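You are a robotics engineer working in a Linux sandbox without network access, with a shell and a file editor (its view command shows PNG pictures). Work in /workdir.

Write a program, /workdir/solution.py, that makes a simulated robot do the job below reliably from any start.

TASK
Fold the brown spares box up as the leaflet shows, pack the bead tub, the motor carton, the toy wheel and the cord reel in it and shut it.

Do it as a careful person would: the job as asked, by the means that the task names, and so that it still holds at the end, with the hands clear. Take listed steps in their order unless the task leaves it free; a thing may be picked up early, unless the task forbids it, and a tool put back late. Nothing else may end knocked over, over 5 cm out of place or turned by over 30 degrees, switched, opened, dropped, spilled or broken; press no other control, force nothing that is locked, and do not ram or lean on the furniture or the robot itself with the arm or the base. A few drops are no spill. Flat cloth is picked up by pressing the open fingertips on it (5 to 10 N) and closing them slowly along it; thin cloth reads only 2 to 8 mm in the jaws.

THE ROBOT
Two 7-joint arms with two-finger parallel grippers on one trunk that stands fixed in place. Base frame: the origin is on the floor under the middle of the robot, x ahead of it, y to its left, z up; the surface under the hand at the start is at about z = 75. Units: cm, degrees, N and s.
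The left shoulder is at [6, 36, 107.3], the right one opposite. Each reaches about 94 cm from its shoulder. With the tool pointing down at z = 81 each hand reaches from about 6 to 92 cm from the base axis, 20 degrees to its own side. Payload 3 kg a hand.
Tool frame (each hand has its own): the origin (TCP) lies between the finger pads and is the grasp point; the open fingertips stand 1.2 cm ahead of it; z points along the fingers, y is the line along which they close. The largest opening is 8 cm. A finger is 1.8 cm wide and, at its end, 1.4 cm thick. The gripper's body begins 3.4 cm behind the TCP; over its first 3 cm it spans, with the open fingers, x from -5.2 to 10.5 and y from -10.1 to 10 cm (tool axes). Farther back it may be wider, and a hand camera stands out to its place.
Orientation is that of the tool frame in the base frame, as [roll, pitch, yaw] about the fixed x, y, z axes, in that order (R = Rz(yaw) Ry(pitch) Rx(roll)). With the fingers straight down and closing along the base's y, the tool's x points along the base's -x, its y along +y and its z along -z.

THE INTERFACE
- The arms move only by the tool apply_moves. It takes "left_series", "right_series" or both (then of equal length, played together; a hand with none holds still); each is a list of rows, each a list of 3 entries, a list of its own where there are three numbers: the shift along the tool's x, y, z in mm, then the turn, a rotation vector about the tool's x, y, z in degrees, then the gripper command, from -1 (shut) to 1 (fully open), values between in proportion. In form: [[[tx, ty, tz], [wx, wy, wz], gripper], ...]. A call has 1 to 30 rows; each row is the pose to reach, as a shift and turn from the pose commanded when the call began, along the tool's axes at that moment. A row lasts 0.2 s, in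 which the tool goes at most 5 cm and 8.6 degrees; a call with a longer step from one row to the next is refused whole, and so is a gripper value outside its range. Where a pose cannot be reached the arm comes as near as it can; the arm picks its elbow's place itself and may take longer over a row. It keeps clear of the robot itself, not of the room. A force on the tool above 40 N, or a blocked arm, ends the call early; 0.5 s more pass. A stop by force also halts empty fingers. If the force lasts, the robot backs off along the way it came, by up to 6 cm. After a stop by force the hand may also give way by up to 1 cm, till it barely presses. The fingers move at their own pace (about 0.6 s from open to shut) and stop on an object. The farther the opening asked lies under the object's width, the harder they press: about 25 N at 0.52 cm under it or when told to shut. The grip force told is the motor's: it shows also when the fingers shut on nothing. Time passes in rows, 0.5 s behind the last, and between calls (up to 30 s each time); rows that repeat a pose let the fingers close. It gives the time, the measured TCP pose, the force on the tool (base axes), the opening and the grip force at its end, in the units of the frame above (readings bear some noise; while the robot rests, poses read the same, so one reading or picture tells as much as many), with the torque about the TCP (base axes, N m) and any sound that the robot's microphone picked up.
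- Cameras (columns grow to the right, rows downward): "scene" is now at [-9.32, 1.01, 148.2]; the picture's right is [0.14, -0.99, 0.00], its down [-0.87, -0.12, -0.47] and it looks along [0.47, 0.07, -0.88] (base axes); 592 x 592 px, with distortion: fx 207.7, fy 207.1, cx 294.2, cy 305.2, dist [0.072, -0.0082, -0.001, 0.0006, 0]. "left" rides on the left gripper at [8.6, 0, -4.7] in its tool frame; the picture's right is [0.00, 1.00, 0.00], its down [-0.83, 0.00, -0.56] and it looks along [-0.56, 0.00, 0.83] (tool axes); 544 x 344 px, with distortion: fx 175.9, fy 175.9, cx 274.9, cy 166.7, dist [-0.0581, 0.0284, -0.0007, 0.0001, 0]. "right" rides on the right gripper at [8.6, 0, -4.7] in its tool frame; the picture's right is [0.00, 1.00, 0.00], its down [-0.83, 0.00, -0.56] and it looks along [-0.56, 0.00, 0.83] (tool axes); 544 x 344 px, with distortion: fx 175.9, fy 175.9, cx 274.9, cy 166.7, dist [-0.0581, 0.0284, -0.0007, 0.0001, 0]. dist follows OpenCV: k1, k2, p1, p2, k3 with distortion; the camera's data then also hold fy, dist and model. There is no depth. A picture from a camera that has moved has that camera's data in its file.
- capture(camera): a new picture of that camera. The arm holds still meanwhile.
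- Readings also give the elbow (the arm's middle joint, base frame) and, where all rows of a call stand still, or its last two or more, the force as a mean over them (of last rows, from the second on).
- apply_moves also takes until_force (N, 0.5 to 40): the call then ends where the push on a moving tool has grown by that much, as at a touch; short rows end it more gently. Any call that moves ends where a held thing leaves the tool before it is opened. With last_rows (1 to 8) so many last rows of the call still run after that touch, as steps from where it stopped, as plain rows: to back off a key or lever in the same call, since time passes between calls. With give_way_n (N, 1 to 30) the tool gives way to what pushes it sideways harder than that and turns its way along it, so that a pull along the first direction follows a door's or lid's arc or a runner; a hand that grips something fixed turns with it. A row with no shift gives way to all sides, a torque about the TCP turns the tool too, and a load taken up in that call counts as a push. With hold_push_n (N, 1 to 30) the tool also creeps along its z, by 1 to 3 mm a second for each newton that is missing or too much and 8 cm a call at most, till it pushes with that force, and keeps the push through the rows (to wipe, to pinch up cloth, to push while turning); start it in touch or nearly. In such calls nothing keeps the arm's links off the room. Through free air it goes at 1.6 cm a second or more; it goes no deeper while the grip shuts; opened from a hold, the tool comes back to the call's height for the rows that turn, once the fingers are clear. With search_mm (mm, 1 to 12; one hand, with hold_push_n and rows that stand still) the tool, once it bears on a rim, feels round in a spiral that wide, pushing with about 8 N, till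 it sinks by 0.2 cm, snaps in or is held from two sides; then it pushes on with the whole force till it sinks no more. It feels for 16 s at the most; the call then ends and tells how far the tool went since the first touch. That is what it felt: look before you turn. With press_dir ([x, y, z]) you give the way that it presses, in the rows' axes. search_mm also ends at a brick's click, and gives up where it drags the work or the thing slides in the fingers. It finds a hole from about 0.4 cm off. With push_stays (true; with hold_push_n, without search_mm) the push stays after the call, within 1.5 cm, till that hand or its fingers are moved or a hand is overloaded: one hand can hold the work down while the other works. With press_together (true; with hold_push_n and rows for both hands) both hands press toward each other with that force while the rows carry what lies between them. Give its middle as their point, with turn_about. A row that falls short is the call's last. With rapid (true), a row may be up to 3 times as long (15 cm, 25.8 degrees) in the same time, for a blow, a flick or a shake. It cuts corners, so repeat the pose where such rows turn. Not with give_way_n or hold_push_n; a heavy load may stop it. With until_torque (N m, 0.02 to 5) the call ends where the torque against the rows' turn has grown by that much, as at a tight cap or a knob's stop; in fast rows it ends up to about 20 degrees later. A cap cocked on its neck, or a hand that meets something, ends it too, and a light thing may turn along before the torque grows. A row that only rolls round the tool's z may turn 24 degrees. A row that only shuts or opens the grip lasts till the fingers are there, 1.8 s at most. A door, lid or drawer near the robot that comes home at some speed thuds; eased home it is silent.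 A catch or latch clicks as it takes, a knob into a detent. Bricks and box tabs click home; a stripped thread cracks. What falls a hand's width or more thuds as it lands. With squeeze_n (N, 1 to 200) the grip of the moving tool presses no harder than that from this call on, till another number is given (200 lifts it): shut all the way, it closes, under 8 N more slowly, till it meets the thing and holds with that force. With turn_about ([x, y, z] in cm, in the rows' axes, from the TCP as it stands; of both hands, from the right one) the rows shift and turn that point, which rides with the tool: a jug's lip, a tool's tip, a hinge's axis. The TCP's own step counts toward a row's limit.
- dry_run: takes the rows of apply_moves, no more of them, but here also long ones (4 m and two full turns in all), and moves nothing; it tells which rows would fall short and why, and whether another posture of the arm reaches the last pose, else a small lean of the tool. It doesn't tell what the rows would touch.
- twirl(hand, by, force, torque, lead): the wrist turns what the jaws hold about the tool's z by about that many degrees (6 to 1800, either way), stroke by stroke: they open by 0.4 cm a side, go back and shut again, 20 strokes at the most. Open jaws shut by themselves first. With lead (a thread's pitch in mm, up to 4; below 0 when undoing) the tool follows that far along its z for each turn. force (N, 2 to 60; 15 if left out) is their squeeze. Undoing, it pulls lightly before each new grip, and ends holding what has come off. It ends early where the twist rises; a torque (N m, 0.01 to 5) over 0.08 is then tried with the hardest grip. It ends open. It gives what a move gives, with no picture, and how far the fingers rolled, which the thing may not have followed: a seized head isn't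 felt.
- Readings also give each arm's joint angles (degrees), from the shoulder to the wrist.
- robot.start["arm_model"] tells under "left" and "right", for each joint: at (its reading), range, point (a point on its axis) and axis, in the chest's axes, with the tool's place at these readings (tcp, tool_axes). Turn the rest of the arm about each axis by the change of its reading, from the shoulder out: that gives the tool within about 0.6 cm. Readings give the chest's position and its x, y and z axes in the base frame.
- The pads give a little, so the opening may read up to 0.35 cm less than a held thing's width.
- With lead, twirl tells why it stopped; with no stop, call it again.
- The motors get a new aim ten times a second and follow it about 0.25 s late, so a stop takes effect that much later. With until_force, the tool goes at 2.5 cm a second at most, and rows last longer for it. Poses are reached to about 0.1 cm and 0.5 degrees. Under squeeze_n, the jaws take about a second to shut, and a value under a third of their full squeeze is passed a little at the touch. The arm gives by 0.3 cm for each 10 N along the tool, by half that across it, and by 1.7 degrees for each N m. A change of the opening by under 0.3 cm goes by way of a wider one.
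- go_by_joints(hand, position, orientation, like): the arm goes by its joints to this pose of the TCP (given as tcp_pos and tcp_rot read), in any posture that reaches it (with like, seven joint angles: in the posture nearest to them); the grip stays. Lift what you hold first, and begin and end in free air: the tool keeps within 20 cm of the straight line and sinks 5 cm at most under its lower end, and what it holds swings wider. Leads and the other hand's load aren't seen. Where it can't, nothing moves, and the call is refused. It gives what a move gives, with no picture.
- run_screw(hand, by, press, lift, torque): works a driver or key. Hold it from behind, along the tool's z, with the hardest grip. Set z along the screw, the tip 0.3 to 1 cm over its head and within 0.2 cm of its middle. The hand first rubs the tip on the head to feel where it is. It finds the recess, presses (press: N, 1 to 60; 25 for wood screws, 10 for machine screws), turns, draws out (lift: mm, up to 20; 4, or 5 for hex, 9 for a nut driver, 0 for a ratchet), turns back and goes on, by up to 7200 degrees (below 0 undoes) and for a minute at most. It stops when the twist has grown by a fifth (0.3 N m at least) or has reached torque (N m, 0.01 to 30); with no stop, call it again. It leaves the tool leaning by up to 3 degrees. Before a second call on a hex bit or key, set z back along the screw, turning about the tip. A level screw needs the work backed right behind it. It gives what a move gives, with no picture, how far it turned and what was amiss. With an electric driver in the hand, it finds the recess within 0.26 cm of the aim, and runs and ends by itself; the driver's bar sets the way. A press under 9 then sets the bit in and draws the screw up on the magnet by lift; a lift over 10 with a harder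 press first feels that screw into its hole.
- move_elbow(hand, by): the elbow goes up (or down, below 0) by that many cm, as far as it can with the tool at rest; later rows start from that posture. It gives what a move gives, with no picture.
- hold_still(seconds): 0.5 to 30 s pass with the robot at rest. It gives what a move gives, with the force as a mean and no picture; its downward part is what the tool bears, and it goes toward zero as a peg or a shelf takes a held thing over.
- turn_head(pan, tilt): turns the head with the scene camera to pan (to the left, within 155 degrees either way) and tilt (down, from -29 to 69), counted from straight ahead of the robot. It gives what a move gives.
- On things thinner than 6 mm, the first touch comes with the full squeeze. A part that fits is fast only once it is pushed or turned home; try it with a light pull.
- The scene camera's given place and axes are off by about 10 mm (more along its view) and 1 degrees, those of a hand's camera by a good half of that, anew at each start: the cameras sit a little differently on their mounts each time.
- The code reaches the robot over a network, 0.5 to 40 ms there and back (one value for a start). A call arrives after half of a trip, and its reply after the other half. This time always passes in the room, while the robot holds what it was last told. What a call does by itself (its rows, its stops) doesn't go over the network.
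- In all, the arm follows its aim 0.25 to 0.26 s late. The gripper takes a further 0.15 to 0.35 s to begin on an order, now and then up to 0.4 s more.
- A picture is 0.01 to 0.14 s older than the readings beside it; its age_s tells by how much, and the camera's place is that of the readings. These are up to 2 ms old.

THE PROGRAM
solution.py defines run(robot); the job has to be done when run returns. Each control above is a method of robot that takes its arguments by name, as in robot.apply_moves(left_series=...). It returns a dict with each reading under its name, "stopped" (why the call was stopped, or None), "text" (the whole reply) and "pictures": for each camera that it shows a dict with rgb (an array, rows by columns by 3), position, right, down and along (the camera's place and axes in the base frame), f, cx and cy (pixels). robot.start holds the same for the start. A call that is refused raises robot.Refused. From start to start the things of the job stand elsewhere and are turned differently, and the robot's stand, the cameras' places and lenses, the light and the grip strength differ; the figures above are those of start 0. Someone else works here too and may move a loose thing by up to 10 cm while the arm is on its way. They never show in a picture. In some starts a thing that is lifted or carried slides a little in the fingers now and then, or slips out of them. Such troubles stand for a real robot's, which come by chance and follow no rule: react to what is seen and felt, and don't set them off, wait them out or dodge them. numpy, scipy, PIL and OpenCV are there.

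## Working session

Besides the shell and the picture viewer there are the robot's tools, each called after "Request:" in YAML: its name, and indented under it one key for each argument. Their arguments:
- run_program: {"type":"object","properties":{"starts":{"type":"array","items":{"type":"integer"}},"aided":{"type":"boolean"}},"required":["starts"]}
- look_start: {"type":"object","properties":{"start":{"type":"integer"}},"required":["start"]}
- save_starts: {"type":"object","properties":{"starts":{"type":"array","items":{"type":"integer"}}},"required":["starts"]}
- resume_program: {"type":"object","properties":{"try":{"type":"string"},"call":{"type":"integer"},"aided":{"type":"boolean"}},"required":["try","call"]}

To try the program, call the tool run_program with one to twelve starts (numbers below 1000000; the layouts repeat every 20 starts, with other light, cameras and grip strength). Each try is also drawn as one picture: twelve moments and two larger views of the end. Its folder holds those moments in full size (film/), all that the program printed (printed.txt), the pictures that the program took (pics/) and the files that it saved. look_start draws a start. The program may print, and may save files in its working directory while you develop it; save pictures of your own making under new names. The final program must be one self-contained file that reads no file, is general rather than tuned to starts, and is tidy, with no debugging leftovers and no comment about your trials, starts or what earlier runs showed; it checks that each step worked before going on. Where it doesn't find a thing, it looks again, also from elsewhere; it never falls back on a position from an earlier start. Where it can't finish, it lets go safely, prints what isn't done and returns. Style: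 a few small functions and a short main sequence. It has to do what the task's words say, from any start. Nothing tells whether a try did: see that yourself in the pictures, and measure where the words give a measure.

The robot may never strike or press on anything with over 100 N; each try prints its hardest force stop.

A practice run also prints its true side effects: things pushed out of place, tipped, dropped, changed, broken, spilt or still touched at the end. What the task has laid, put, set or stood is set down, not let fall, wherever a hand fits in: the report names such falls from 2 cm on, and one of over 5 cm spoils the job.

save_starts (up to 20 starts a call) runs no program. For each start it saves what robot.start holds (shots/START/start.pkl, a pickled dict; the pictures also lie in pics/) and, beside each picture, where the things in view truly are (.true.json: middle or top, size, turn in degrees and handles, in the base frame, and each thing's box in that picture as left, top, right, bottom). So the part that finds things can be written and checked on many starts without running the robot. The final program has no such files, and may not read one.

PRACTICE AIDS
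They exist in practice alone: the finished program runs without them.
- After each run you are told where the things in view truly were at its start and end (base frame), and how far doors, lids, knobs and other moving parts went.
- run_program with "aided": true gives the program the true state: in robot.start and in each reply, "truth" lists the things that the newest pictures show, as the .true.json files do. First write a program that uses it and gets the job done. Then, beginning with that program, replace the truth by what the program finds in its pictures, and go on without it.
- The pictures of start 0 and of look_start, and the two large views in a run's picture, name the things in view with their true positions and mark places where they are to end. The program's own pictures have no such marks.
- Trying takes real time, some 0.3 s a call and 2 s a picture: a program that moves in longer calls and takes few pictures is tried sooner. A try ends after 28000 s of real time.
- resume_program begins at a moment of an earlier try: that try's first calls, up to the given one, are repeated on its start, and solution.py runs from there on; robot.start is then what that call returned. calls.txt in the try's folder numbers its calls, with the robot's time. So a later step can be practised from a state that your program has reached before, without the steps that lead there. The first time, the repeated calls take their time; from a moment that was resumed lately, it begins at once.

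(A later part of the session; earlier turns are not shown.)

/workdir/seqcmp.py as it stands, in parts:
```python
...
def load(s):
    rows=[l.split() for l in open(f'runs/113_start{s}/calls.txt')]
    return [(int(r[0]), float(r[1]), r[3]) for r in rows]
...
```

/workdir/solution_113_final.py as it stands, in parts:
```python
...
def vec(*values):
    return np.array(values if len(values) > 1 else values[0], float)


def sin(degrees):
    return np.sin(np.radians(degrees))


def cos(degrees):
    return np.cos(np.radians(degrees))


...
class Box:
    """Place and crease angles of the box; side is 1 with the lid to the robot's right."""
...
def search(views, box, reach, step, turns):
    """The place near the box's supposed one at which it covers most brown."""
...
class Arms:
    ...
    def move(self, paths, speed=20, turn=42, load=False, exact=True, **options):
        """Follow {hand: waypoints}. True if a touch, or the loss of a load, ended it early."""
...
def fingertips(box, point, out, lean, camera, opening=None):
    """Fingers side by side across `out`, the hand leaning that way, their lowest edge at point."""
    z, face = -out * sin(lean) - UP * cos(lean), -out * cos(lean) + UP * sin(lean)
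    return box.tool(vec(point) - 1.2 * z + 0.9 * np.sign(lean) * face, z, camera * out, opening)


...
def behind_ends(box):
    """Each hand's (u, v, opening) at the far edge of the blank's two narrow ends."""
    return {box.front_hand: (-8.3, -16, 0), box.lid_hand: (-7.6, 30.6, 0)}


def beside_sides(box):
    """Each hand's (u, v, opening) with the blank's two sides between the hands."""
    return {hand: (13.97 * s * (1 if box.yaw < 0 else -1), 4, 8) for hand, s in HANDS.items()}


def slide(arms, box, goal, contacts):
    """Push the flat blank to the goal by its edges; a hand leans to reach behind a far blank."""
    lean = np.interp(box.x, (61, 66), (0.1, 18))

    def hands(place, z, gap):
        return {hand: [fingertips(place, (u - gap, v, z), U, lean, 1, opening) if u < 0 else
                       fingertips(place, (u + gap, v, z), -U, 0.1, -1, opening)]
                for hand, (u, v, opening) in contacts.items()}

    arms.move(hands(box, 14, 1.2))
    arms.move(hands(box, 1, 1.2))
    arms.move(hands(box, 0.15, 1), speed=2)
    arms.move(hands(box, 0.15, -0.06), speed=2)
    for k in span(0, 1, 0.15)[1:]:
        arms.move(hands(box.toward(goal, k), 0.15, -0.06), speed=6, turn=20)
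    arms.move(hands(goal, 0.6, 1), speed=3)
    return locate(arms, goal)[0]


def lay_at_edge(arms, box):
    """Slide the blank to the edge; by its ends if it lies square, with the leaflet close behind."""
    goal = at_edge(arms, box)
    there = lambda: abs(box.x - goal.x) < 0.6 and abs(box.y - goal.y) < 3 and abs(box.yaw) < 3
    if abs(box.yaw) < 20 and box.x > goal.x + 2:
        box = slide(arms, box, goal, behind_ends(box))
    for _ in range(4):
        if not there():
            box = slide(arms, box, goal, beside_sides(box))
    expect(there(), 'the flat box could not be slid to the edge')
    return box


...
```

```bash
cd /workdir && cat > clear.py <<'EOF'
import json,glob,re
exec(open('solution_113_final.py').read())
known={1:(91.8,-1.5,-72),0:(84.8,-2.7,-92),2:(74.2,9.6,-92),3:(87.5,-3,-90),4:(92.1,-17.6,-79),5:(81.9,-22.3,-101),6:(87.4,-9.8,-106),8:(81.6,-7.3,-94),9:(88.2,-20,-91),10:(87.7,-11.2,-75),12:(79.8,-4.1,-86),14:(86.9,-5.9,-85)}
for s in range(20):
    T={}
    for f in glob.glob(f'shots/{s}/pics/*.true.json'):
        for t in json.load(open(f))['things']: T[t['name']]=t
    b=T['brown spares box']; L=T.get('leaflet')
    leaf=(L['centre'][0],L['centre'][1],L['yaw']) if L else known.get(s)
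    if leaf is None:
        for f in glob.glob('runs/*/log.txt'):
            if int(f.split('start')[1].split('/')[0])%20==s:
                m=re.search(r'LEAF=\[([-\d.]+),([-\d.]+)\]',open(f).read())
                if m: leaf=(float(m[1]),float(m[2]),-90); break
    side=1 if abs(b['yaw'])>90 else -1; yaw=(b['yaw']+90)%180-90
    box=Box(*b['centre'][:2],yaw,side)
    out=[]
    for contacts in (behind_ends(box),beside_sides(box)):
        lean=np.interp(box.x,(61,66),(0.1,18)); far=[];gap=[]
        for hand,(u,v,o) in contacts.items():
            p,ax,_=fingertips(box,(u-1.2,v,0.15),U,lean,1,o) if u<0 else fingertips(box,(u+1.2,v,.15),-U,.1,-1,o)
            pts=np.array([p+ax@(x,y,-3.4) for x in (-5.2,10.5) for y in np.linspace(-10,10,9)])
            far.append(pts[:,0].max())
            if leaf:
                d=vec(cos(leaf[2]),sin(leaf[2])); n=vec(-d[1],d[0]); n*=np.sign(n[0])
                r=pts[:,:2]-leaf[:2]; gap.append(np.min(np.hypot(np.maximum(abs(r@d)-19,0),r@n)))
        out.append(f'far {max(far):.1f} gap {min(gap) if gap else -1:.1f}')
    print(s,b['centre'][:2],'yaw*side',yaw*side,'leaf',leaf,L['size'] if L else '', '| ends',out[0],'| sides',out[1])
EOF
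python3 clear.py
```

```text
0 [47.1, 7.1] yaw*side 33.0 leaf (84.8, -2.7, -92)  | ends far 81.7 gap 2.5 | sides far 72.6 gap 12.6
1 [58.5, 2.8] yaw*side 13.0 leaf (91.8, -1.5, -72)  | ends far 82.1 gap 14.3 | sides far 82.4 gap 8.6
2 [46.9, 4.8] yaw*side 10.0 leaf (74.2, 9.6, -92.0) [42.0, 19.3, 26.5] | ends far 68.6 gap 9.1 | sides far 70.3 gap 3.4
3 [51.9, 2.8] yaw*side 12.0 leaf (87.5, -3.0, -90.0) [42.0, 19.3, 26.5] | ends far 74.9 gap 14.8 | sides far 75.6 gap 11.9
4 [57.9, -7.1] yaw*side -18.0 leaf (92.1, -17.6, -79)  | ends far 80.8 gap 11.0 | sides far 80.0 gap 10.1
5 [49.7, -3.9] yaw*side 18.0 leaf (81.9, -22.3, -101)  | ends far 76.4 gap 2.4 | sides far 74.2 gap 9.7
6 [54.5, -4.3] yaw*side -1.0 leaf (87.4, -9.8, -106)  | ends far 70.5 gap 11.7 | sides far 75.9 gap 11.1
7 [66.9, 10.7] yaw*side -29.0 leaf (96.7, 13.2, -90)  | ends far 91.6 gap 5.1 | sides far 86.9 gap 9.8
8 [50.3, -0.7] yaw*side 18.0 leaf (81.6, -7.3, -94)  | ends far 77.0 gap 5.7 | sides far 74.8 gap 6.7
9 [54.7, -4.1] yaw*side 19.0 leaf (88.2, -20, -91)  | ends far 82.0 gap 17.4 | sides far 79.4 gap 9.7
10 [58.1, 2.8] yaw*side 9.0 leaf (87.7, -11.2, -75)  | ends far 79.2 gap 11.0 | sides far 81.3 gap 3.8
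11 [55.9, -7.4] yaw*side 18.0 leaf (86.2, -13.7, -90)  | ends far 82.6 gap 10.0 | sides far 80.4 gap 5.8
12 [49.7, 8.2] yaw*side -5.0 leaf (79.8, -4.1, -86.0) [42.0, 19.3, 26.5] | ends far 67.5 gap 12.5 | sides far 71.4 gap 7.2
13 [64.6, 3.9] yaw*side 16.0 leaf (98.0, -7.7, -90)  | ends far 89.0 gap 10.0 | sides far 87.8 gap 10.2
14 [53.2, 8.8] yaw*side -46.0 leaf (86.9, -5.9, -85)  | ends far 82.7 gap 3.6 | sides far 72.3 gap 14.2
15 [56.1, -0.8] yaw*side 12.0 leaf None  | ends far 79.1 gap -1.0 | sides far 79.8 gap -1.0
16 [63.4, 2.2] yaw*side -13.0 leaf (100.7, -1.6, -90)  | ends far 83.7 gap 18.1 | sides far 84.7 gap 16.0
17 [45.9, 17.2] yaw*side -11.0 leaf (77.3, 9.5, -87.0) [42.0, 19.3, 26.5] | ends far 66.2 gap 12.1 | sides far 67.9 gap 8.9
18 [62.2, 15.9] yaw*side -48.0 leaf (95.5, 7.4, -90)  | ends far 91.7 gap 3.8 | sides far 80.6 gap 14.9
19 [43.0, 5.1] yaw*side -2.0 leaf (73.6, 10.3, -100.0) [42.0, 19.3, 26.5] | ends far 59.5 gap 14.6 | sides far 64.5 gap 6.6
```

```bash
cd /workdir && python3 - <<'EOF'
p='src/e_fold.py'; s=open(p).read()
assert s.count('abs(box.yaw) < 20 and')==1 and s.count('    arms.move(hands(box, 1, 1.2))\n')==1
s=s.replace('abs(box.yaw) < 20 and','abs(box.yaw) < 15 and').replace('    arms.move(hands(box, 1, 1.2))\n','    arms.move(hands(box, 1, 1.2), speed=8)\n')
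open(p,'w').write(s)
EOF
python3 build.py final && diff solution.py solution_113_final.py
```

```text
605c605
<     arms.move(hands(box, 1, 1.2), speed=8)
---
>     arms.move(hands(box, 1, 1.2))
618c618
<     if abs(box.yaw) < 15 and box.x > goal.x + 2:
---
>     if abs(box.yaw) < 20 and box.x > goal.x + 2:
```

Request:
run_program:
  starts: [265,268,251,264,269,273,255,257,258,259,287,296]

```text
start 265: the program ran to its end; ended at 806 s after 477 calls; force stops 0; side effects: none; picture: runs/118_start265/film.png
truly, at the start (base frame, cm): brown spares box middle [49.7, -3.9, 75.1], turned -162.0 degrees; bead tub middle [48.1, 18.6, 76.3], turned 165.0 degrees; brown spares box inside top [49.8, -4.1, 75.3], turned -162.0 degrees; motor carton middle [46.7, 26.1, 76.3], turned 7.0 degrees; toy wheel middle [49.6, -47.7, 76.0], turned -60.0 degrees; cord reel middle [43.7, -38.6, 76.3], turned -106.0 degrees; brown spares box left front ear middle [57.1, 9.8, 75.1], turned to -0.0 degrees (shut 90.0, open 0.0); brown spares box wall top middle [45.4, 9.2, 75.1], turned to -0.0 degrees (shut 90.0, open 0.0); brown spares box inner wall middle [44.5, 12.0, 75.1], turned to -0.0 degrees (shut 90.0, open 0.0); brown spares box front wall middle [46.3, 6.4, 75.1], turned to -0.0 degrees (shut 90.0, open 0.0); brown spares box left side middle [60.5, -0.4, 75.1], turned to -0.0 degrees (shut 90.0, open 0.0); brown spares box right lid wing middle [46.8, -27.5, 75.1], turned to 0.0 degrees (shut 90.0, open 0.0); brown spares box right front ear middle [35.6, 2.7, 75.1], turned to -0.0 degrees (shut 90.0, open 0.0); brown spares box lid flap middle [59.5, -33.3, 75.1], turned to 0.0 degrees (shut 90.0, open 0.0); brown spares box lid middle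 [56.4, -24.0, 75.1], turned to 0.0 degrees (shut 90.0, open 0.0); brown spares box right back ear middle [42.4, -17.7, 75.1], turned to 0.0 degrees (shut 90.0, open 0.0)
truly, at the end (base frame, cm): brown spares box middle [50.1, 0.1, 75.1], turned -180.0 degrees; brown spares box wall top middle [50.1, 7.9, 80.5], turned to 78.8 degrees (shut 90.0, open 0.0); brown spares box inner wall middle [50.1, 7.5, 78.0], turned to 100.3 degrees (shut 90.0, open 0.0); brown spares box lid flap middle [50.1, 7.1, 78.1], turned to 86.8 degrees (shut 90.0, open 0.0); brown spares box front wall middle [50.1, 8.2, 77.8], turned to 89.6 degrees (shut 90.0, open 0.0); brown spares box right front ear middle [44.4, 7.9, 77.8], turned to 89.6 degrees (shut 90.0, open 0.0); brown spares box lid middle [50.1, -0.6, 80.4], turned to 93.0 degrees (shut 90.0, open 0.0); brown spares box right lid wing middle [42.2, -0.3, 78.3], turned to 98.3 degrees (shut 90.0, open 0.0); brown spares box right side middle [41.5, 0.1, 77.8], turned to 89.9 degrees (shut 90.0, open 0.0); brown spares box back wall middle [50.1, -8.2, 77.8], turned to 87.7 degrees (shut 90.0, open 0.0); brown spares box left side middle [58.8, 0.1, 77.8], turned to 89.4 degrees (shut 90.0, open 0.0); brown spares box right back ear middle [44.4, -7.8, 77.8], turned to 89.5 degrees (shut 90.0, open 0.0); leaflet middle [81.9, -22.3, 88.3], turned -103.0 degrees
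truly, parts that move: brown spares box left front ear turns from 90 (shut) to 0 (open) degrees: -0 at the start, -10.5 to 149 on the way, 89.6 at the end; brown spares box wall top turns from 90 (shut) to 0 (open) degrees: -0 at the start, -0.2 to 81.6 on the way, 78.8 at the end; brown spares box inner wall turns from 90 (shut) to 0 (open) degrees: -0 at the start, -0 to 124.7 on the way, 100.3 at the end; brown spares box front wall turns from 90 (shut) to 0 (open) degrees: -0 at the start, -1.3 to 90.5 on the way, 89.6 at the end; brown spares box left side turns from 90 (shut) to 0 (open) degrees: -0 at the start, -0.1 to 141.3 on the way, 89.4 at the end; brown spares box right lid wing turns from 90 (shut) to 0 (open) degrees: 0 at the start, 0 to 172 on the way, 98.3 at the end; brown spares box right front ear turns from 90 (shut) to 0 (open) degrees: -0 at the start, -21.8 to 150.5 on the way, 89.6 at the end; brown spares box lid flap turns from 90 (shut) to 0 (open) degrees: 0 at the start, 0 to 106.6 on the way, 86.8 at the end

start 268: the program ran to its end; ended at 872 s after 506 calls; force stops 0; side effects: none; picture: runs/118_start268/film.png
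truly, at the start (base frame, cm): brown spares box middle [50.3, -0.7, 75.1], turned -162.0 degrees; bead tub middle [47.4, 36.8, 76.3], turned 86.0 degrees; brown spares box inside top [50.3, -0.9, 75.3], turned -162.0 degrees; motor carton middle [53.0, 29.0, 76.3], turned 117.0 degrees; toy wheel middle [63.1, -49.3, 76.0], turned -92.0 degrees; cord reel middle [61.7, -37.5, 76.3], turned 33.0 degrees; brown spares box lid middle [56.8, -20.8, 75.1], turned to 0.0 degrees (shut 90.0, open 0.0); brown spares box lid flap middle [59.9, -30.2, 75.1], turned to 0.0 degrees (shut 90.0, open 0.0); brown spares box left lid wing middle [66.7, -18.0, 75.1], turned to 0.0 degrees (shut 90.0, open 0.0); brown spares box right lid wing middle [47.2, -24.3, 75.1], turned to 0.0 degrees (shut 90.0, open 0.0); brown spares box back wall middle [53.6, -11.0, 75.1], turned to -0.0 degrees (shut 90.0, open 0.0); brown spares box left front ear middle [57.7, 13.0, 75.1], turned to -0.0 degrees (shut 90.0, open 0.0); brown spares box left back ear middle [64.3, -7.4, 75.1], turned to 0.0 degrees (shut 90.0, open 0.0); brown spares box right back ear middle [42.9, -14.5, 75.1], turned to 0.0 degrees (shut 90.0, open 0.0); brown spares box inner wall middle [45.0, 15.2, 75.1], turned to -0.0 degrees (shut 90.0, open 0.0); brown spares box wall top middle [46.0, 12.4, 75.1], turned to -0.0 degrees (shut 90.0, open 0.0)
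truly, at the end (base frame, cm): brown spares box middle [50.2, 0.1, 75.1], turned 180.0 degrees; brown spares box wall top middle [50.2, 8.0, 80.5], turned to 78.2 degrees (shut 90.0, open 0.0); brown spares box lid flap middle [50.2, 7.1, 78.1], turned to 87.0 degrees (shut 90.0, open 0.0); brown spares box inner wall middle [50.2, 7.6, 78.0], turned to 100.9 degrees (shut 90.0, open 0.0); brown spares box front wall middle [50.2, 8.3, 77.8], turned to 89.6 degrees (shut 90.0, open 0.0); brown spares box right front ear middle [44.5, 8.0, 77.8], turned to 89.6 degrees (shut 90.0, open 0.0); brown spares box lid middle [50.2, -0.6, 80.4], turned to 92.8 degrees (shut 90.0, open 0.0); brown spares box right lid wing middle [42.4, -0.2, 78.4], turned to 101.8 degrees (shut 90.0, open 0.0); brown spares box right side middle [41.5, 0.1, 77.8], turned to 89.3 degrees (shut 90.0, open 0.0); brown spares box back wall middle [50.2, -8.2, 77.8], turned to 87.7 degrees (shut 90.0, open 0.0); brown spares box left side middle [58.9, 0.1, 77.8], turned to 89.3 degrees (shut 90.0, open 0.0); brown spares box right back ear middle [44.4, -7.7, 77.8], turned to 89.5 degrees (shut 90.0, open 0.0); leaflet middle [81.6, -7.3, 88.3], turned -94.0 degrees
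truly, parts that move: brown spares box lid turns from 90 (shut) to 0 (open) degrees: 0 at the start, -1.1 to 92.8 on the way, 92.8 at the end; brown spares box lid flap turns from 90 (shut) to 0 (open) degrees: 0 at the start, 0 to 110.6 on the way, 87 at the end; brown spares box left lid wing turns from 90 (shut) to 0 (open) degrees: 0 at the start, 0 to 172 on the way, 98.3 at the end; brown spares box right lid wing turns from 90 (shut) to 0 (open) degrees: 0 at the start, 0 to 172 on the way, 101.8 at the end; brown spares box back wall turns from 90 (shut) to 0 (open) degrees: -0 at the start, -0.9 to 89.1 on the way, 87.7 at the end; brown spares box left front ear turns from 90 (shut) to 0 (open) degrees: -0 at the start, -10.6 to 148.8 on the way, 89.6 at the end; brown spares box left back ear turns from 90 (shut) to 0 (open) degrees: 0 at the start, -10.9 to 150.1 on the way, 89.8 at the end; brown spares box right back ear turns from 90 (shut) to 0 (open) degrees: 0 at the start, -22.3 to 149.2 on the way, 89.5 at the end

start 251: the program ran to its end; ended at 828 s after 487 calls; force stops 0; side effects: none; picture: runs/118_start251/film.png
truly, at the start (base frame, cm): brown spares box middle [55.9, -7.4, 75.1], turned -18.0 degrees; bead tub middle [55.6, 40.2, 76.3], turned 173.0 degrees; brown spares box inside top [55.9, -7.2, 75.3], turned -18.0 degrees; motor carton middle [46.2, 26.1, 76.3], turned 65.0 degrees; toy wheel middle [49.9, -43.4, 76.0], turned -94.0 degrees; cord reel middle [39.4, -24.0, 76.3], turned 57.0 degrees; brown spares box left lid wing middle [52.9, 16.2, 75.1], turned to 0.0 degrees (shut 90.0, open 0.0); brown spares box lid middle [62.5, 12.7, 75.1], turned to 0.0 degrees (shut 90.0, open 0.0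); brown spares box left back ear middle [48.5, 6.4, 75.1], turned to 0.0 degrees (shut 90.0, open 0.0); brown spares box right front ear middle [63.2, -21.2, 75.1], turned to -0.0 degrees (shut 90.0, open 0.0); brown spares box back wall middle [59.3, 2.9, 75.1], turned to -0.0 degrees (shut 90.0, open 0.0); brown spares box lid flap middle [65.6, 22.0, 75.1], turned to 0.0 degrees (shut 90.0, open 0.0); brown spares box inner wall middle [50.6, -23.3, 75.1], turned to -0.0 degrees (shut 90.0, open 0.0); brown spares box wall top middle [51.5, -20.5, 75.1], turned to -0.0 degrees (shut 90.0, open 0.0); brown spares box front wall middle [52.5, -17.7, 75.1], turned to -0.0 degrees (shut 90.0, open 0.0); brown spares box right lid wing middle [72.3, 9.8, 75.1], turned to 0.0 degrees (shut 90.0, open 0.0)
truly, at the end (base frame, cm): brown spares box middle [50.2, 0.0, 75.1], turned 0.0 degrees; brown spares box wall top middle [50.3, -7.9, 80.5], turned to 77.9 degrees (shut 90.0, open 0.0); brown spares box lid flap middle [50.3, -7.0, 78.1], turned to 87.0 degrees (shut 90.0, open 0.0); brown spares box inner wall middle [50.3, -7.5, 78.0], turned to 101.2 degrees (shut 90.0, open 0.0); brown spares box front wall middle [50.3, -8.2, 77.8], turned to 89.6 degrees (shut 90.0, open 0.0); brown spares box left front ear middle [44.5, -7.9, 77.8], turned to 89.6 degrees (shut 90.0, open 0.0); brown spares box lid middle [50.2, 0.7, 80.4], turned to 92.8 degrees (shut 90.0, open 0.0); brown spares box left lid wing middle [42.3, 0.3, 78.4], turned to 98.6 degrees (shut 90.0, open 0.0); brown spares box left side middle [41.6, -0.1, 77.8], turned to 89.6 degrees (shut 90.0, open 0.0); brown spares box back wall middle [50.2, 8.2, 77.8], turned to 87.7 degrees (shut 90.0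, open 0.0); brown spares box right side middle [58.9, 0.0, 77.8], turned to 89.3 degrees (shut 90.0, open 0.0); brown spares box left back ear middle [44.5, 7.8, 77.8], turned to 89.5 degrees (shut 90.0, open 0.0); leaflet middle [86.2, -13.7, 88.3], turned -94.0 degrees
truly, parts that move: brown spares box left lid wing turns from 90 (shut) to 0 (open) degrees: 0 at the start, 0 to 172 on the way, 98.6 at the end; brown spares box lid turns from 90 (shut) to 0 (open) degrees: 0 at the start, -1.2 to 92.8 on the way, 92.8 at the end; brown spares box left back ear turns from 90 (shut) to 0 (open) degrees: 0 at the start, -22.3 to 149.7 on the way, 89.5 at the end; brown spares box right front ear turns from 90 (shut) to 0 (open) degrees: -0 at the start, -7.1 to 149.3 on the way, 89.6 at the end; brown spares box back wall turns from 90 (shut) to 0 (open) degrees: -0 at the start, -0.6 to 90.5 on the way, 87.7 at the end; brown spares box lid flap turns from 90 (shut) to 0 (open) degrees: 0 at the start, 0 to 111.9 on the way, 87 at the end; brown spares box inner wall turns from 90 (shut) to 0 (open) degrees: -0 at the start, -0 to 124.2 on the way, 101.2 at the end; brown spares box wall top turns from 90 (shut) to 0 (open) degrees: -0 at the start, -0.2 to 80.1 on the way, 77.9 at the end

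start 264: the program ran to its end; ended at 831 s after 487 calls; force stops 0; side effects: none; picture: runs/118_start264/film.png
truly, at the start (base frame, cm): brown spares box middle [57.9, -7.1, 75.1], turned 162.0 degrees; bead tub middle [66.2, 34.3, 76.3], turned -29.0 degrees; brown spares box inside top [57.8, -7.3, 75.3], turned 162.0 degrees; motor carton middle [59.7, 22.5, 76.3], turned -146.0 degrees; toy wheel middle [57.1, -47.2, 76.0], turned 123.0 degrees; cord reel middle [71.8, -30.9, 76.3], turned -161.0 degrees; brown spares box right front ear middle [50.4, 6.6, 75.1], turned to -0.0 degrees (shut 90.0, open 0.0); brown spares box inner wall middle [63.0, 8.8, 75.1], turned to -0.0 degrees (shut 90.0, open 0.0); brown spares box wall top middle [62.1, 6.0, 75.1], turned to -0.0 degrees (shut 90.0, open 0.0); brown spares box front wall middle [61.2, 3.2, 75.1], turned to -0.0 degrees (shut 90.0, open 0.0); brown spares box right side middle [47.1, -3.7, 75.1], turned to -0.0 degrees (shut 90.0, open 0.0); brown spares box left front ear middle [71.9, -0.4, 75.1], turned to -0.0 degrees (shut 90.0, open 0.0); brown spares box right lid wing middle [41.5, -24.4, 75.1], turned to 0.0 degrees (shut 90.0, open 0.0); brown spares box lid middle [51.4, -27.3, 75.1], turned to 0.0 degrees (shut 90.0, open 0.0); brown spares box lid flap middle [48.4, -36.6, 75.1], turned to 0.0 degrees (shut 90.0, open 0.0); brown spares box right back ear middle [43.8, -13.9, 75.1], turned to 0.0 degrees (shut 90.0, open 0.0)
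truly, at the end (base frame, cm): brown spares box middle [55.3, -0.1, 75.1], turned 180.0 degrees; brown spares box wall top middle [55.3, 7.7, 80.5], turned to 78.7 degrees (shut 90.0, open 0.0); brown spares box inner wall middle [55.3, 7.3, 78.0], turned to 100.4 degrees (shut 90.0, open 0.0); brown spares box front wall middle [55.3, 8.0, 77.8], turned to 89.6 degrees (shut 90.0, open 0.0); brown spares box lid flap middle [55.3, 6.9, 78.0], turned to 86.5 degrees (shut 90.0, open 0.0); brown spares box right front ear middle [49.6, 7.7, 77.8], turned to 89.6 degrees (shut 90.0, open 0.0); brown spares box lid middle [55.3, -0.8, 80.3], turned to 93.3 degrees (shut 90.0, open 0.0); brown spares box right lid wing middle [47.4, -0.5, 78.3], turned to 98.4 degrees (shut 90.0, open 0.0); brown spares box right side middle [46.6, -0.1, 77.8], turned to 89.8 degrees (shut 90.0, open 0.0); brown spares box back wall middle [55.3, -8.4, 77.8], turned to 87.7 degrees (shut 90.0, open 0.0); brown spares box left side middle [64.0, -0.2, 77.8], turned to 89.4 degrees (shut 90.0, open 0.0); brown spares box right back ear middle [49.5, -8.0, 77.8], turned to 89.5 degrees (shut 90.0, open 0.0); leaflet middle [92.1, -17.6, 88.3], turned -79.0 degrees
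truly, parts that move: brown spares box right front ear turns from 90 (shut) to 0 (open) degrees: -0 at the start, -19.7 to 147.7 on the way, 89.6 at the end; brown spares box inner wall turns from 90 (shut) to 0 (open) degrees: -0 at the start, -0 to 124.5 on the way, 100.4 at the end; brown spares box wall top turns from 90 (shut) to 0 (open) degrees: -0 at the start, -0.2 to 80.6 on the way, 78.7 at the end; brown spares box front wall turns from 90 (shut) to 0 (open) degrees: -0 at the start, -0.5 to 90.5 on the way, 89.6 at the end; brown spares box right side turns from 90 (shut) to 0 (open) degrees: -0 at the start, -0.4 to 143.3 on the way, 89.8 at the end; brown spares box left front ear turns from 90 (shut) to 0 (open) degrees: -0 at the start, -7.2 to 151.5 on the way, 89.6 at the end; brown spares box right lid wing turns from 90 (shut) to 0 (open) degrees: 0 at the start, 0 to 172 on the way, 98.4 at the end; brown spares box lid turns from 90 (shut) to 0 (open) degrees: 0 at the start, -1.2 to 93.3 on the way, 93.3 at the end

start 269: the program ran to its end; ended at 824 s after 468 calls; force stops 0; side effects: none; picture: runs/118_start269/film.png
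truly, at the start (base frame, cm): brown spares box middle [54.7, -4.1, 75.1], turned -19.0 degrees; bead tub middle [78.2, 32.5, 76.3], turned -49.0 degrees; brown spares box inside top [54.8, -4.0, 75.3], turned -19.0 degrees; motor carton middle [58.6, 34.1, 76.3], turned -40.0 degrees; toy wheel middle [63.2, -55.3, 76.0], turned 178.0 degrees; cord reel middle [53.5, -43.9, 76.3], turned 148.0 degrees; brown spares box left lid wing middle [52.0, 19.5, 75.1], turned to 0.0 degrees (shut 90.0, open 0.0); brown spares box lid middle [61.5, 15.9, 75.1], turned to 0.0 degrees (shut 90.0, open 0.0); brown spares box left back ear middle [47.5, 9.7, 75.1], turned to 0.0 degrees (shut 90.0, open 0.0); brown spares box back wall middle [58.2, 6.1, 75.1], turned to -0.0 degrees (shut 90.0, open 0.0); brown spares box inner wall middle [49.3, -20.0, 75.1], turned to -0.0 degrees (shut 90.0, open 0.0); brown spares box wall top middle [50.3, -17.2, 75.1], turned to -0.0 degrees (shut 90.0, open 0.0); brown spares box lid flap middle [64.7, 25.2, 75.1], turned to 0.0 degrees (shut 90.0, open 0.0); brown spares box front wall middle [51.2, -14.4, 75.1], turned to -0.0 degrees (shut 90.0, open 0.0); brown spares box right front ear middle [62.0, -17.9, 75.1], turned to -0.0 degrees (shut 90.0, open 0.0); brown spares box right lid wing middle [71.4, 12.9, 75.1], turned to 0.0 degrees (shut 90.0, open 0.0)
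truly, at the end (base frame, cm): brown spares box middle [55.4, 0.4, 75.1], turned 0.0 degrees; brown spares box wall top middle [55.4, -7.4, 80.5], turned to 77.1 degrees (shut 90.0, open 0.0); brown spares box lid flap middle [55.4, -6.6, 78.1], turned to 87.0 degrees (shut 90.0, open 0.0); brown spares box inner wall middle [55.4, -7.1, 78.0], turned to 101.9 degrees (shut 90.0, open 0.0); brown spares box front wall middle [55.4, -7.8, 77.8], turned to 89.6 degrees (shut 90.0, open 0.0); brown spares box left front ear middle [49.6, -7.5, 77.8], turned to 89.6 degrees (shut 90.0, open 0.0); brown spares box lid middle [55.4, 1.1, 80.4], turned to 92.8 degrees (shut 90.0, open 0.0); brown spares box left lid wing middle [47.5, 0.8, 78.4], turned to 98.4 degrees (shut 90.0, open 0.0); brown spares box left side middle [46.7, 0.4, 77.8], turned to 89.4 degrees (shut 90.0, open 0.0); brown spares box right lid wing middle [63.3, 0.8, 78.3], turned to 98.1 degrees (shut 90.0, open 0.0); brown spares box right side middle [64.0, 0.4, 77.8], turned to 89.4 degrees (shut 90.0, open 0.0); brown spares box back wall middle [55.3, 8.7, 77.8], turned to 87.7 degrees (shut 90.0, open 0.0); brown spares box left back ear middle [49.6, 8.2, 77.8], turned to 89.6 degrees (shut 90.0, open 0.0); leaflet middle [88.2, -20.0, 88.3], turned -91.0 degrees
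truly, parts that move: brown spares box left lid wing turns from 90 (shut) to 0 (open) degrees: 0 at the start, 0 to 172 on the way, 98.4 at the end; brown spares box lid turns from 90 (shut) to 0 (open) degrees: 0 at the start, -1.1 to 92.8 on the way, 92.8 at the end; brown spares box left back ear turns from 90 (shut) to 0 (open) degrees: 0 at the start, -22.7 to 151.9 on the way, 89.6 at the end; brown spares box back wall turns from 90 (shut) to 0 (open) degrees: -0 at the start, -1 to 90.5 on the way, 87.7 at the end; brown spares box inner wall turns from 90 (shut) to 0 (open) degrees: -0 at the start, -0.8 to 123 on the way, 101.9 at the end; brown spares box wall top turns from 90 (shut) to 0 (open) degrees: -0 at the start, -0.2 to 79.9 on the way, 77.1 at the end; brown spares box lid flap turns from 90 (shut) to 0 (open) degrees: 0 at the start, 0 to 112 on the way, 87 at the end; brown spares box front wall turns from 90 (shut) to 0 (open) degrees: -0 at the start, -2 to 90.5 on the way, 89.6 at the end

start 273: the program ran to its end; ended at 867 s after 511 calls; force stops 1, the hardest at 42 N; side effects: none; picture: runs/118_start273/film.png
truly, at the start (base frame, cm): brown spares box middle [64.6, 3.9, 75.1], turned -164.0 degrees; bead tub middle [60.3, 41.7, 76.3], turned 115.0 degrees; brown spares box inside top [64.7, 3.7, 75.3], turned -164.0 degrees; motor carton middle [68.7, 37.8, 76.3], turned 131.0 degrees; toy wheel middle [70.2, -40.2, 76.0], turned 99.0 degrees; cord reel middle [52.7, -32.7, 76.3], turned 135.0 degrees; brown spares box inner wall middle [60.1, 20.0, 75.1], turned to -0.0 degrees (shut 90.0, open 0.0); brown spares box wall top middle [60.9, 17.2, 75.1], turned to -0.0 degrees (shut 90.0, open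 0.0); brown spares box front wall middle [61.7, 14.3, 75.1], turned to -0.0 degrees (shut 90.0, open 0.0); brown spares box left front ear middle [72.6, 17.3, 75.1], turned to -0.0 degrees (shut 90.0, open 0.0); brown spares box right lid wing middle [60.5, -19.5, 75.1], turned to 0.0 degrees (shut 90.0, open 0.0); brown spares box lid flap middle [72.9, -26.0, 75.1], turned to 0.0 degrees (shut 90.0, open 0.0); brown spares box right front ear middle [50.8, 11.2, 75.1], turned to -0.0 degrees (shut 90.0, open 0.0); brown spares box lid middle [70.3, -16.5, 75.1], turned to 0.0 degrees (shut 90.0, open 0.0); brown spares box left side middle [75.5, 6.9, 75.1], turned to -0.0 degrees (shut 90.0, open 0.0); brown spares box right back ear middle [56.6, -9.5, 75.1], turned to 0.0 degrees (shut 90.0, open 0.0)
truly, at the end (base frame, cm): brown spares box middle [60.3, -0.2, 75.1], turned 180.0 degrees; brown spares box wall top middle [60.3, 7.7, 80.5], turned to 77.8 degrees (shut 90.0, open 0.0); brown spares box lid flap middle [60.3, 6.9, 78.2], turned to 87.1 degrees (shut 90.0, open 0.0); brown spares box inner wall middle [60.3, 7.3, 78.0], turned to 101.2 degrees (shut 90.0, open 0.0); brown spares box front wall middle [60.3, 8.0, 77.8], turned to 89.6 degrees (shut 90.0, open 0.0); brown spares box right front ear middle [54.6, 7.7, 77.8], turned to 89.6 degrees (shut 90.0, open 0.0); brown spares box lid middle [60.3, -0.9, 80.4], turned to 92.6 degrees (shut 90.0, open 0.0); brown spares box right lid wing middle [52.4, -0.5, 78.4], turned to 98.6 degrees (shut 90.0, open 0.0); brown spares box right side middle [51.6, -0.1, 77.8], turned to 89.3 degrees (shut 90.0, open 0.0); brown spares box back wall middle [60.3, -8.4, 77.8], turned to 87.7 degrees (shut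 90.0, open 0.0); brown spares box left side middle [69.0, -0.2, 77.8], turned to 89.3 degrees (shut 90.0, open 0.0); brown spares box right back ear middle [54.6, -8.0, 77.8], turned to 89.5 degrees (shut 90.0, open 0.0)
truly, parts that move: brown spares box inner wall turns from 90 (shut) to 0 (open) degrees: -0 at the start, -0.5 to 125.2 on the way, 101.2 at the end; brown spares box wall top turns from 90 (shut) to 0 (open) degrees: -0 at the start, -0.1 to 80.8 on the way, 77.8 at the end; brown spares box front wall turns from 90 (shut) to 0 (open) degrees: -0 at the start, -1.4 to 90.5 on the way, 89.6 at the end; brown spares box left front ear turns from 90 (shut) to 0 (open) degrees: -0 at the start, -7.8 to 150 on the way, 89.6 at the end; brown spares box right lid wing turns from 90 (shut) to 0 (open) degrees: 0 at the start, 0 to 172 on the way, 98.6 at the end; brown spares box lid flap turns from 90 (shut) to 0 (open) degrees: 0 at the start, 0 to 109.3 on the way, 87.1 at the end; brown spares box right front ear turns from 90 (shut) to 0 (open) degrees: -0 at the start, -23.6 to 149 on the way, 89.6 at the end; brown spares box lid turns from 90 (shut) to 0 (open) degrees: 0 at the start, -1.2 to 92.6 on the way, 92.6 at the end

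start 255: the program ran to its end; ended at 866 s after 512 calls; force stops 0; side effects: none; picture: runs/118_start255/film.png
truly, at the start (base frame, cm): brown spares box middle [56.1, -0.8, 75.1], turned -12.0 degrees; bead tub middle [44.3, 35.6, 76.3], turned -170.0 degrees; brown spares box inside top [56.2, -0.6, 75.3], turned -12.0 degrees; motor carton middle [63.4, 41.2, 76.3], turned 83.0 degrees; toy wheel middle [55.9, -28.9, 76.0], turned 63.0 degrees; cord reel middle [65.1, -25.2, 76.3], turned -68.0 degrees; brown spares box inner wall middle [52.6, -17.2, 75.1], turned to -0.0 degrees (shut 90.0, open 0.0); brown spares box wall top middle [53.2, -14.3, 75.1], turned to -0.0 degrees (shut 90.0, open 0.0); brown spares box front wall middle [53.9, -11.4, 75.1], turned to -0.0 degrees (shut 90.0, open 0.0); brown spares box left front ear middle [42.8, -8.9, 75.1], turned to -0.0 degrees (shut 90.0, open 0.0); brown spares box right front ear middle [64.9, -13.7, 75.1], turned to -0.0 degrees (shut 90.0, open 0.0); brown spares box left lid wing middle [50.6, 22.3, 75.1], turned to 0.0 degrees (shut 90.0, open 0.0); brown spares box left back ear middle [47.3, 12.1, 75.1], turned to 0.0 degrees (shut 90.0, open 0.0); brown spares box lid middle [60.6, 19.9, 75.1], turned to 0.0 degrees (shut 90.0, open 0.0); brown spares box lid flap middle [62.6, 29.5, 75.1], turned to 0.0 degrees (shut 90.0, open 0.0); brown spares box left side middle [45.1, 1.6, 75.1], turned to -0.0 degrees (shut 90.0, open 0.0)
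truly, at the end (base frame, cm): brown spares box middle [50.0, 0.1, 75.1], turned 0.0 degrees; brown spares box wall top middle [50.0, -7.7, 80.5], turned to 78.4 degrees (shut 90.0, open 0.0); brown spares box inner wall middle [50.0, -7.3, 78.0], turned to 100.7 degrees (shut 90.0, open 0.0); brown spares box front wall middle [50.0, -8.0, 77.8], turned to 89.6 degrees (shut 90.0, open 0.0); brown spares box lid flap middle [50.0, -6.9, 78.0], turned to 86.7 degrees (shut 90.0, open 0.0); brown spares box left front ear middle [44.2, -7.7, 77.8], turned to 89.6 degrees (shut 90.0, open 0.0); brown spares box lid middle [50.0, 0.8, 80.3], turned to 93.1 degrees (shut 90.0, open 0.0); brown spares box left lid wing middle [42.1, 0.6, 78.3], turned to 98.4 degrees (shut 90.0, open 0.0); brown spares box left side middle [41.3, 0.2, 77.8], turned to 89.4 degrees (shut 90.0, open 0.0); brown spares box right lid wing middle [57.9, 0.5, 78.3], turned to 98.5 degrees (shut 90.0, open 0.0); brown spares box back wall middle [50.0, 8.4, 77.8], turned to 87.7 degrees (shut 90.0, open 0.0); brown spares box right side middle [58.7, 0.1, 77.8], turned to 89.4 degrees (shut 90.0, open 0.0); brown spares box left back ear middle [44.3, 8.0, 77.8], turned to 89.8 degrees (shut 90.0, open 0.0); leaflet middle [84.4, 5.6, 88.3], turned -105.0 degrees
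truly, parts that move: brown spares box inner wall turns from 90 (shut) to 0 (open) degrees: -0 at the start, -0 to 123.4 on the way, 100.7 at the end; brown spares box wall top turns from 90 (shut) to 0 (open) degrees: -0 at the start, -0.3 to 80.1 on the way, 78.4 at the end; brown spares box front wall turns from 90 (shut) to 0 (open) degrees: -0 at the start, -1.8 to 90.5 on the way, 89.6 at the end; brown spares box left front ear turns from 90 (shut) to 0 (open) degrees: -0 at the start, -14.7 to 148.1 on the way, 89.6 at the end; brown spares box right front ear turns from 90 (shut) to 0 (open) degrees: -0 at the start, -12.5 to 149.9 on the way, 89.6 at the end; brown spares box left lid wing turns from 90 (shut) to 0 (open) degrees: 0 at the start, 0 to 172 on the way, 98.4 at the end; brown spares box left back ear turns from 90 (shut) to 0 (open) degrees: 0 at the start, -14.7 to 150.9 on the way, 89.8 at the end; brown spares box lid turns from 90 (shut) to 0 (open) degrees: 0 at the start, -1.2 to 93.1 on the way, 93.1 at the end

start 257: the program ran to its end; ended at 831 s after 483 calls; force stops 0; side effects: none; picture: runs/118_start257/film.png
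truly, at the start (base frame, cm): brown spares box middle [45.9, 17.2, 75.1], turned 169.0 degrees; bead tub middle [35.6, 41.0, 76.3], turned 35.0 degrees; brown spares box inside top [45.9, 17.0, 75.3], turned 169.0 degrees; motor carton middle [50.2, 48.0, 76.3], turned 156.0 degrees; toy wheel middle [42.5, -40.7, 76.0], turned -53.0 degrees; cord reel middle [45.4, -24.4, 76.3], turned -76.0 degrees; brown spares box inner wall middle [49.1, 33.6, 75.1], turned to -0.0 degrees (shut 90.0, open 0.0); brown spares box wall top middle [48.6, 30.7, 75.1], turned to -0.0 degrees (shut 90.0, open 0.0); brown spares box front wall middle [48.0, 27.8, 75.1], turned to -0.0 degrees (shut 90.0, open 0.0); brown spares box left front ear middle [59.1, 25.5, 75.1], turned to -0.0 degrees (shut 90.0, open 0.0); brown spares box lid middle [41.9, -3.6, 75.1], turned to 0.0 degrees (shut 90.0, open 0.0); brown spares box lid flap middle [40.0, -13.2, 75.1], turned to 0.0 degrees (shut 90.0, open 0.0); brown spares box right lid wing middle [31.7, -1.9, 75.1], turned to 0.0 degrees (shut 90.0, open 0.0); brown spares box right front ear middle [36.9, 29.9, 75.1], turned to -0.0 degrees (shut 90.0, open 0.0); brown spares box left lid wing middle [51.9, -5.9, 75.1], turned to 0.0 degrees (shut 90.0, open 0.0); brown spares box back wall middle [43.8, 6.5, 75.1], turned to -0.0 degrees (shut 90.0, open 0.0)
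truly, at the end (base frame, cm): brown spares box middle [45.3, -0.1, 75.1], turned 180.0 degrees; brown spares box wall top middle [45.3, 7.8, 80.5], turned to 77.5 degrees (shut 90.0, open 0.0); brown spares box inner wall middle [45.3, 7.4, 78.0], turned to 101.6 degrees (shut 90.0, open 0.0); brown spares box front wall middle [45.3, 8.1, 77.8], turned to 89.6 degrees (shut 90.0, open 0.0); brown spares box lid flap middle [45.3, 7.0, 78.0], turned to 86.5 degrees (shut 90.0, open 0.0); brown spares box right front ear middle [39.6, 7.8, 77.8], turned to 89.6 degrees (shut 90.0, open 0.0); brown spares box lid middle [45.3, -0.8, 80.3], turned to 93.3 degrees (shut 90.0, open 0.0); brown spares box right lid wing middle [37.4, -0.5, 78.3], turned to 98.2 degrees (shut 90.0, open 0.0); brown spares box right side middle [36.7, 0.0, 77.8], turned to 89.6 degrees (shut 90.0, open 0.0); brown spares box back wall middle [45.3, -8.3, 77.8], turned to 87.7 degrees (shut 90.0, open 0.0); brown spares box left side middle [54.0, -0.1, 77.8], turned to 89.4 degrees (shut 90.0, open 0.0); brown spares box right back ear middle [39.6, -7.9, 77.8], turned to 89.5 degrees (shut 90.0, open 0.0); leaflet middle [77.3, 9.5, 88.3], turned -87.0 degrees
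truly, parts that move: brown spares box inner wall turns from 90 (shut) to 0 (open) degrees: -0 at the start, -0.2 to 123.2 on the way, 101.6 at the end; brown spares box wall top turns from 90 (shut) to 0 (open) degrees: -0 at the start, -0.2 to 80.5 on the way, 77.5 at the end; brown spares box front wall turns from 90 (shut) to 0 (open) degrees: -0 at the start, -1.3 to 90.5 on the way, 89.6 at the end; brown spares box left front ear turns from 90 (shut) to 0 (open) degrees: -0 at the start, -10.6 to 149.2 on the way, 89.6 at the end; brown spares box lid turns from 90 (shut) to 0 (open) degrees: 0 at the start, -1.2 to 93.3 on the way, 93.3 at the end; brown spares box lid flap turns from 90 (shut) to 0 (open) degrees: 0 at the start, 0 to 108.7 on the way, 86.5 at the end; brown spares box right lid wing turns from 90 (shut) to 0 (open) degrees: 0 at the start, 0 to 172 on the way, 98.2 at the end; brown spares box right front ear turns from 90 (shut) to 0 (open) degrees: -0 at the start, -21 to 149.5 on the way, 89.6 at the end

start 258: the program ran to its end; ended at 826 s after 485 calls; force stops 1, the hardest at 40 N; side effects: none; picture: runs/118_start258/film.png
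truly, at the start (base frame, cm): brown spares box middle [62.2, 15.9, 75.1], turned 132.0 degrees; bead tub middle [64.9, 44.4, 76.3], turned 0.0 degrees; brown spares box inside top [62.0, 15.8, 75.3], turned 132.0 degrees; motor carton middle [55.4, 48.5, 76.3], turned -93.0 degrees; toy wheel middle [60.1, -25.3, 76.0], turned -37.0 degrees; cord reel middle [51.5, -35.2, 76.3], turned -20.0 degrees; brown spares box right side middle [54.6, 24.3, 75.1], turned to 0.0 degrees (shut 90.0, open 0.0); brown spares box right front ear middle [62.6, 31.5, 75.1], turned to -0.0 degrees (shut 90.0, open 0.0); brown spares box right back ear middle [46.6, 17.1, 75.1], turned to 0.0 degrees (shut 90.0, open 0.0); brown spares box left lid wing middle [53.0, -6.1, 75.1], turned to 0.0 degrees (shut 90.0, open 0.0); brown spares box left back ear middle [61.7, 0.3, 75.1], turned to 0.0 degrees (shut 90.0, open 0.0); brown spares box front wall middle [70.2, 23.1, 75.1], turned to -0.0 degrees (shut 90.0, open 0.0); brown spares box wall top middle [72.4, 25.1, 75.1], turned to -0.0 degrees (shut 90.0, open 0.0); brown spares box back wall middle [54.1, 8.6, 75.1], turned to -0.0 degrees (shut 90.0, open 0.0); brown spares box right lid wing middle [39.3, 9.1, 75.1], turned to 0.0 degrees (shut 90.0, open 0.0); brown spares box lid middle [46.4, 1.8, 75.1], turned to -0.0 degrees (shut 90.0, open 0.0)
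truly, at the end (base frame, cm): brown spares box middle [60.2, -0.3, 75.1], turned 180.0 degrees; brown spares box wall top middle [60.2, 7.6, 80.5], turned to 78.2 degrees (shut 90.0, open 0.0); brown spares box inner wall middle [60.2, 7.2, 78.0], turned to 100.8 degrees (shut 90.0, open 0.0); brown spares box front wall middle [60.2, 7.9, 77.8], turned to 89.6 degrees (shut 90.0, open 0.0); brown spares box lid flap middle [60.2, 6.8, 77.9], turned to 86.4 degrees (shut 90.0, open 0.0); brown spares box right front ear middle [54.5, 7.6, 77.8], turned to 89.6 degrees (shut 90.0, open 0.0); brown spares box lid middle [60.2, -1.0, 80.3], turned to 93.4 degrees (shut 90.0, open 0.0); brown spares box right lid wing middle [52.3, -0.6, 78.3], turned to 98.6 degrees (shut 90.0, open 0.0); brown spares box right side middle [51.5, -0.2, 77.8], turned to 89.5 degrees (shut 90.0, open 0.0); brown spares box left lid wing middle [68.1, -0.7, 78.3], turned to 98.3 degrees (shut 90.0, open 0.0); brown spares box back wall middle [60.1, -8.5, 77.8], turned to 87.7 degrees (shut 90.0, open 0.0); brown spares box left side middle [68.8, -0.3, 77.8], turned to 89.4 degrees (shut 90.0, open 0.0); brown spares box right back ear middle [54.4, -8.1, 77.8], turned to 89.5 degrees (shut 90.0, open 0.0); leaflet middle [95.5, 7.4, 88.3], turned -104.0 degrees
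truly, parts that move: brown spares box right side turns from 90 (shut) to 0 (open) degrees: 0 at the start, -0.7 to 144 on the way, 89.5 at the end; brown spares box right front ear turns from 90 (shut) to 0 (open) degrees: -0 at the start, -21.6 to 151.5 on the way, 89.6 at the end; brown spares box right back ear turns from 90 (shut) to 0 (open) degrees: 0 at the start, -21.6 to 149.2 on the way, 89.5 at the end; brown spares box left lid wing turns from 90 (shut) to 0 (open) degrees: 0 at the start, 0 to 172 on the way, 98.3 at the end; brown spares box left back ear turns from 90 (shut) to 0 (open) degrees: 0 at the start, -9.7 to 151.3 on the way, 89.8 at the end; brown spares box front wall turns from 90 (shut) to 0 (open) degrees: -0 at the start, -0.1 to 90.5 on the way, 89.6 at the end; brown spares box wall top turns from 90 (shut) to 0 (open) degrees: -0 at the start, -0.1 to 81.1 on the way, 78.2 at the end; brown spares box back wall turns from 90 (shut) to 0 (open) degrees: -0 at the start, -1.9 to 90.5 on the way, 87.7 at the end

start 259: the program ran to its end; ended at 814 s after 488 calls; force stops 0; side effects: none; picture: runs/118_start259/film.png
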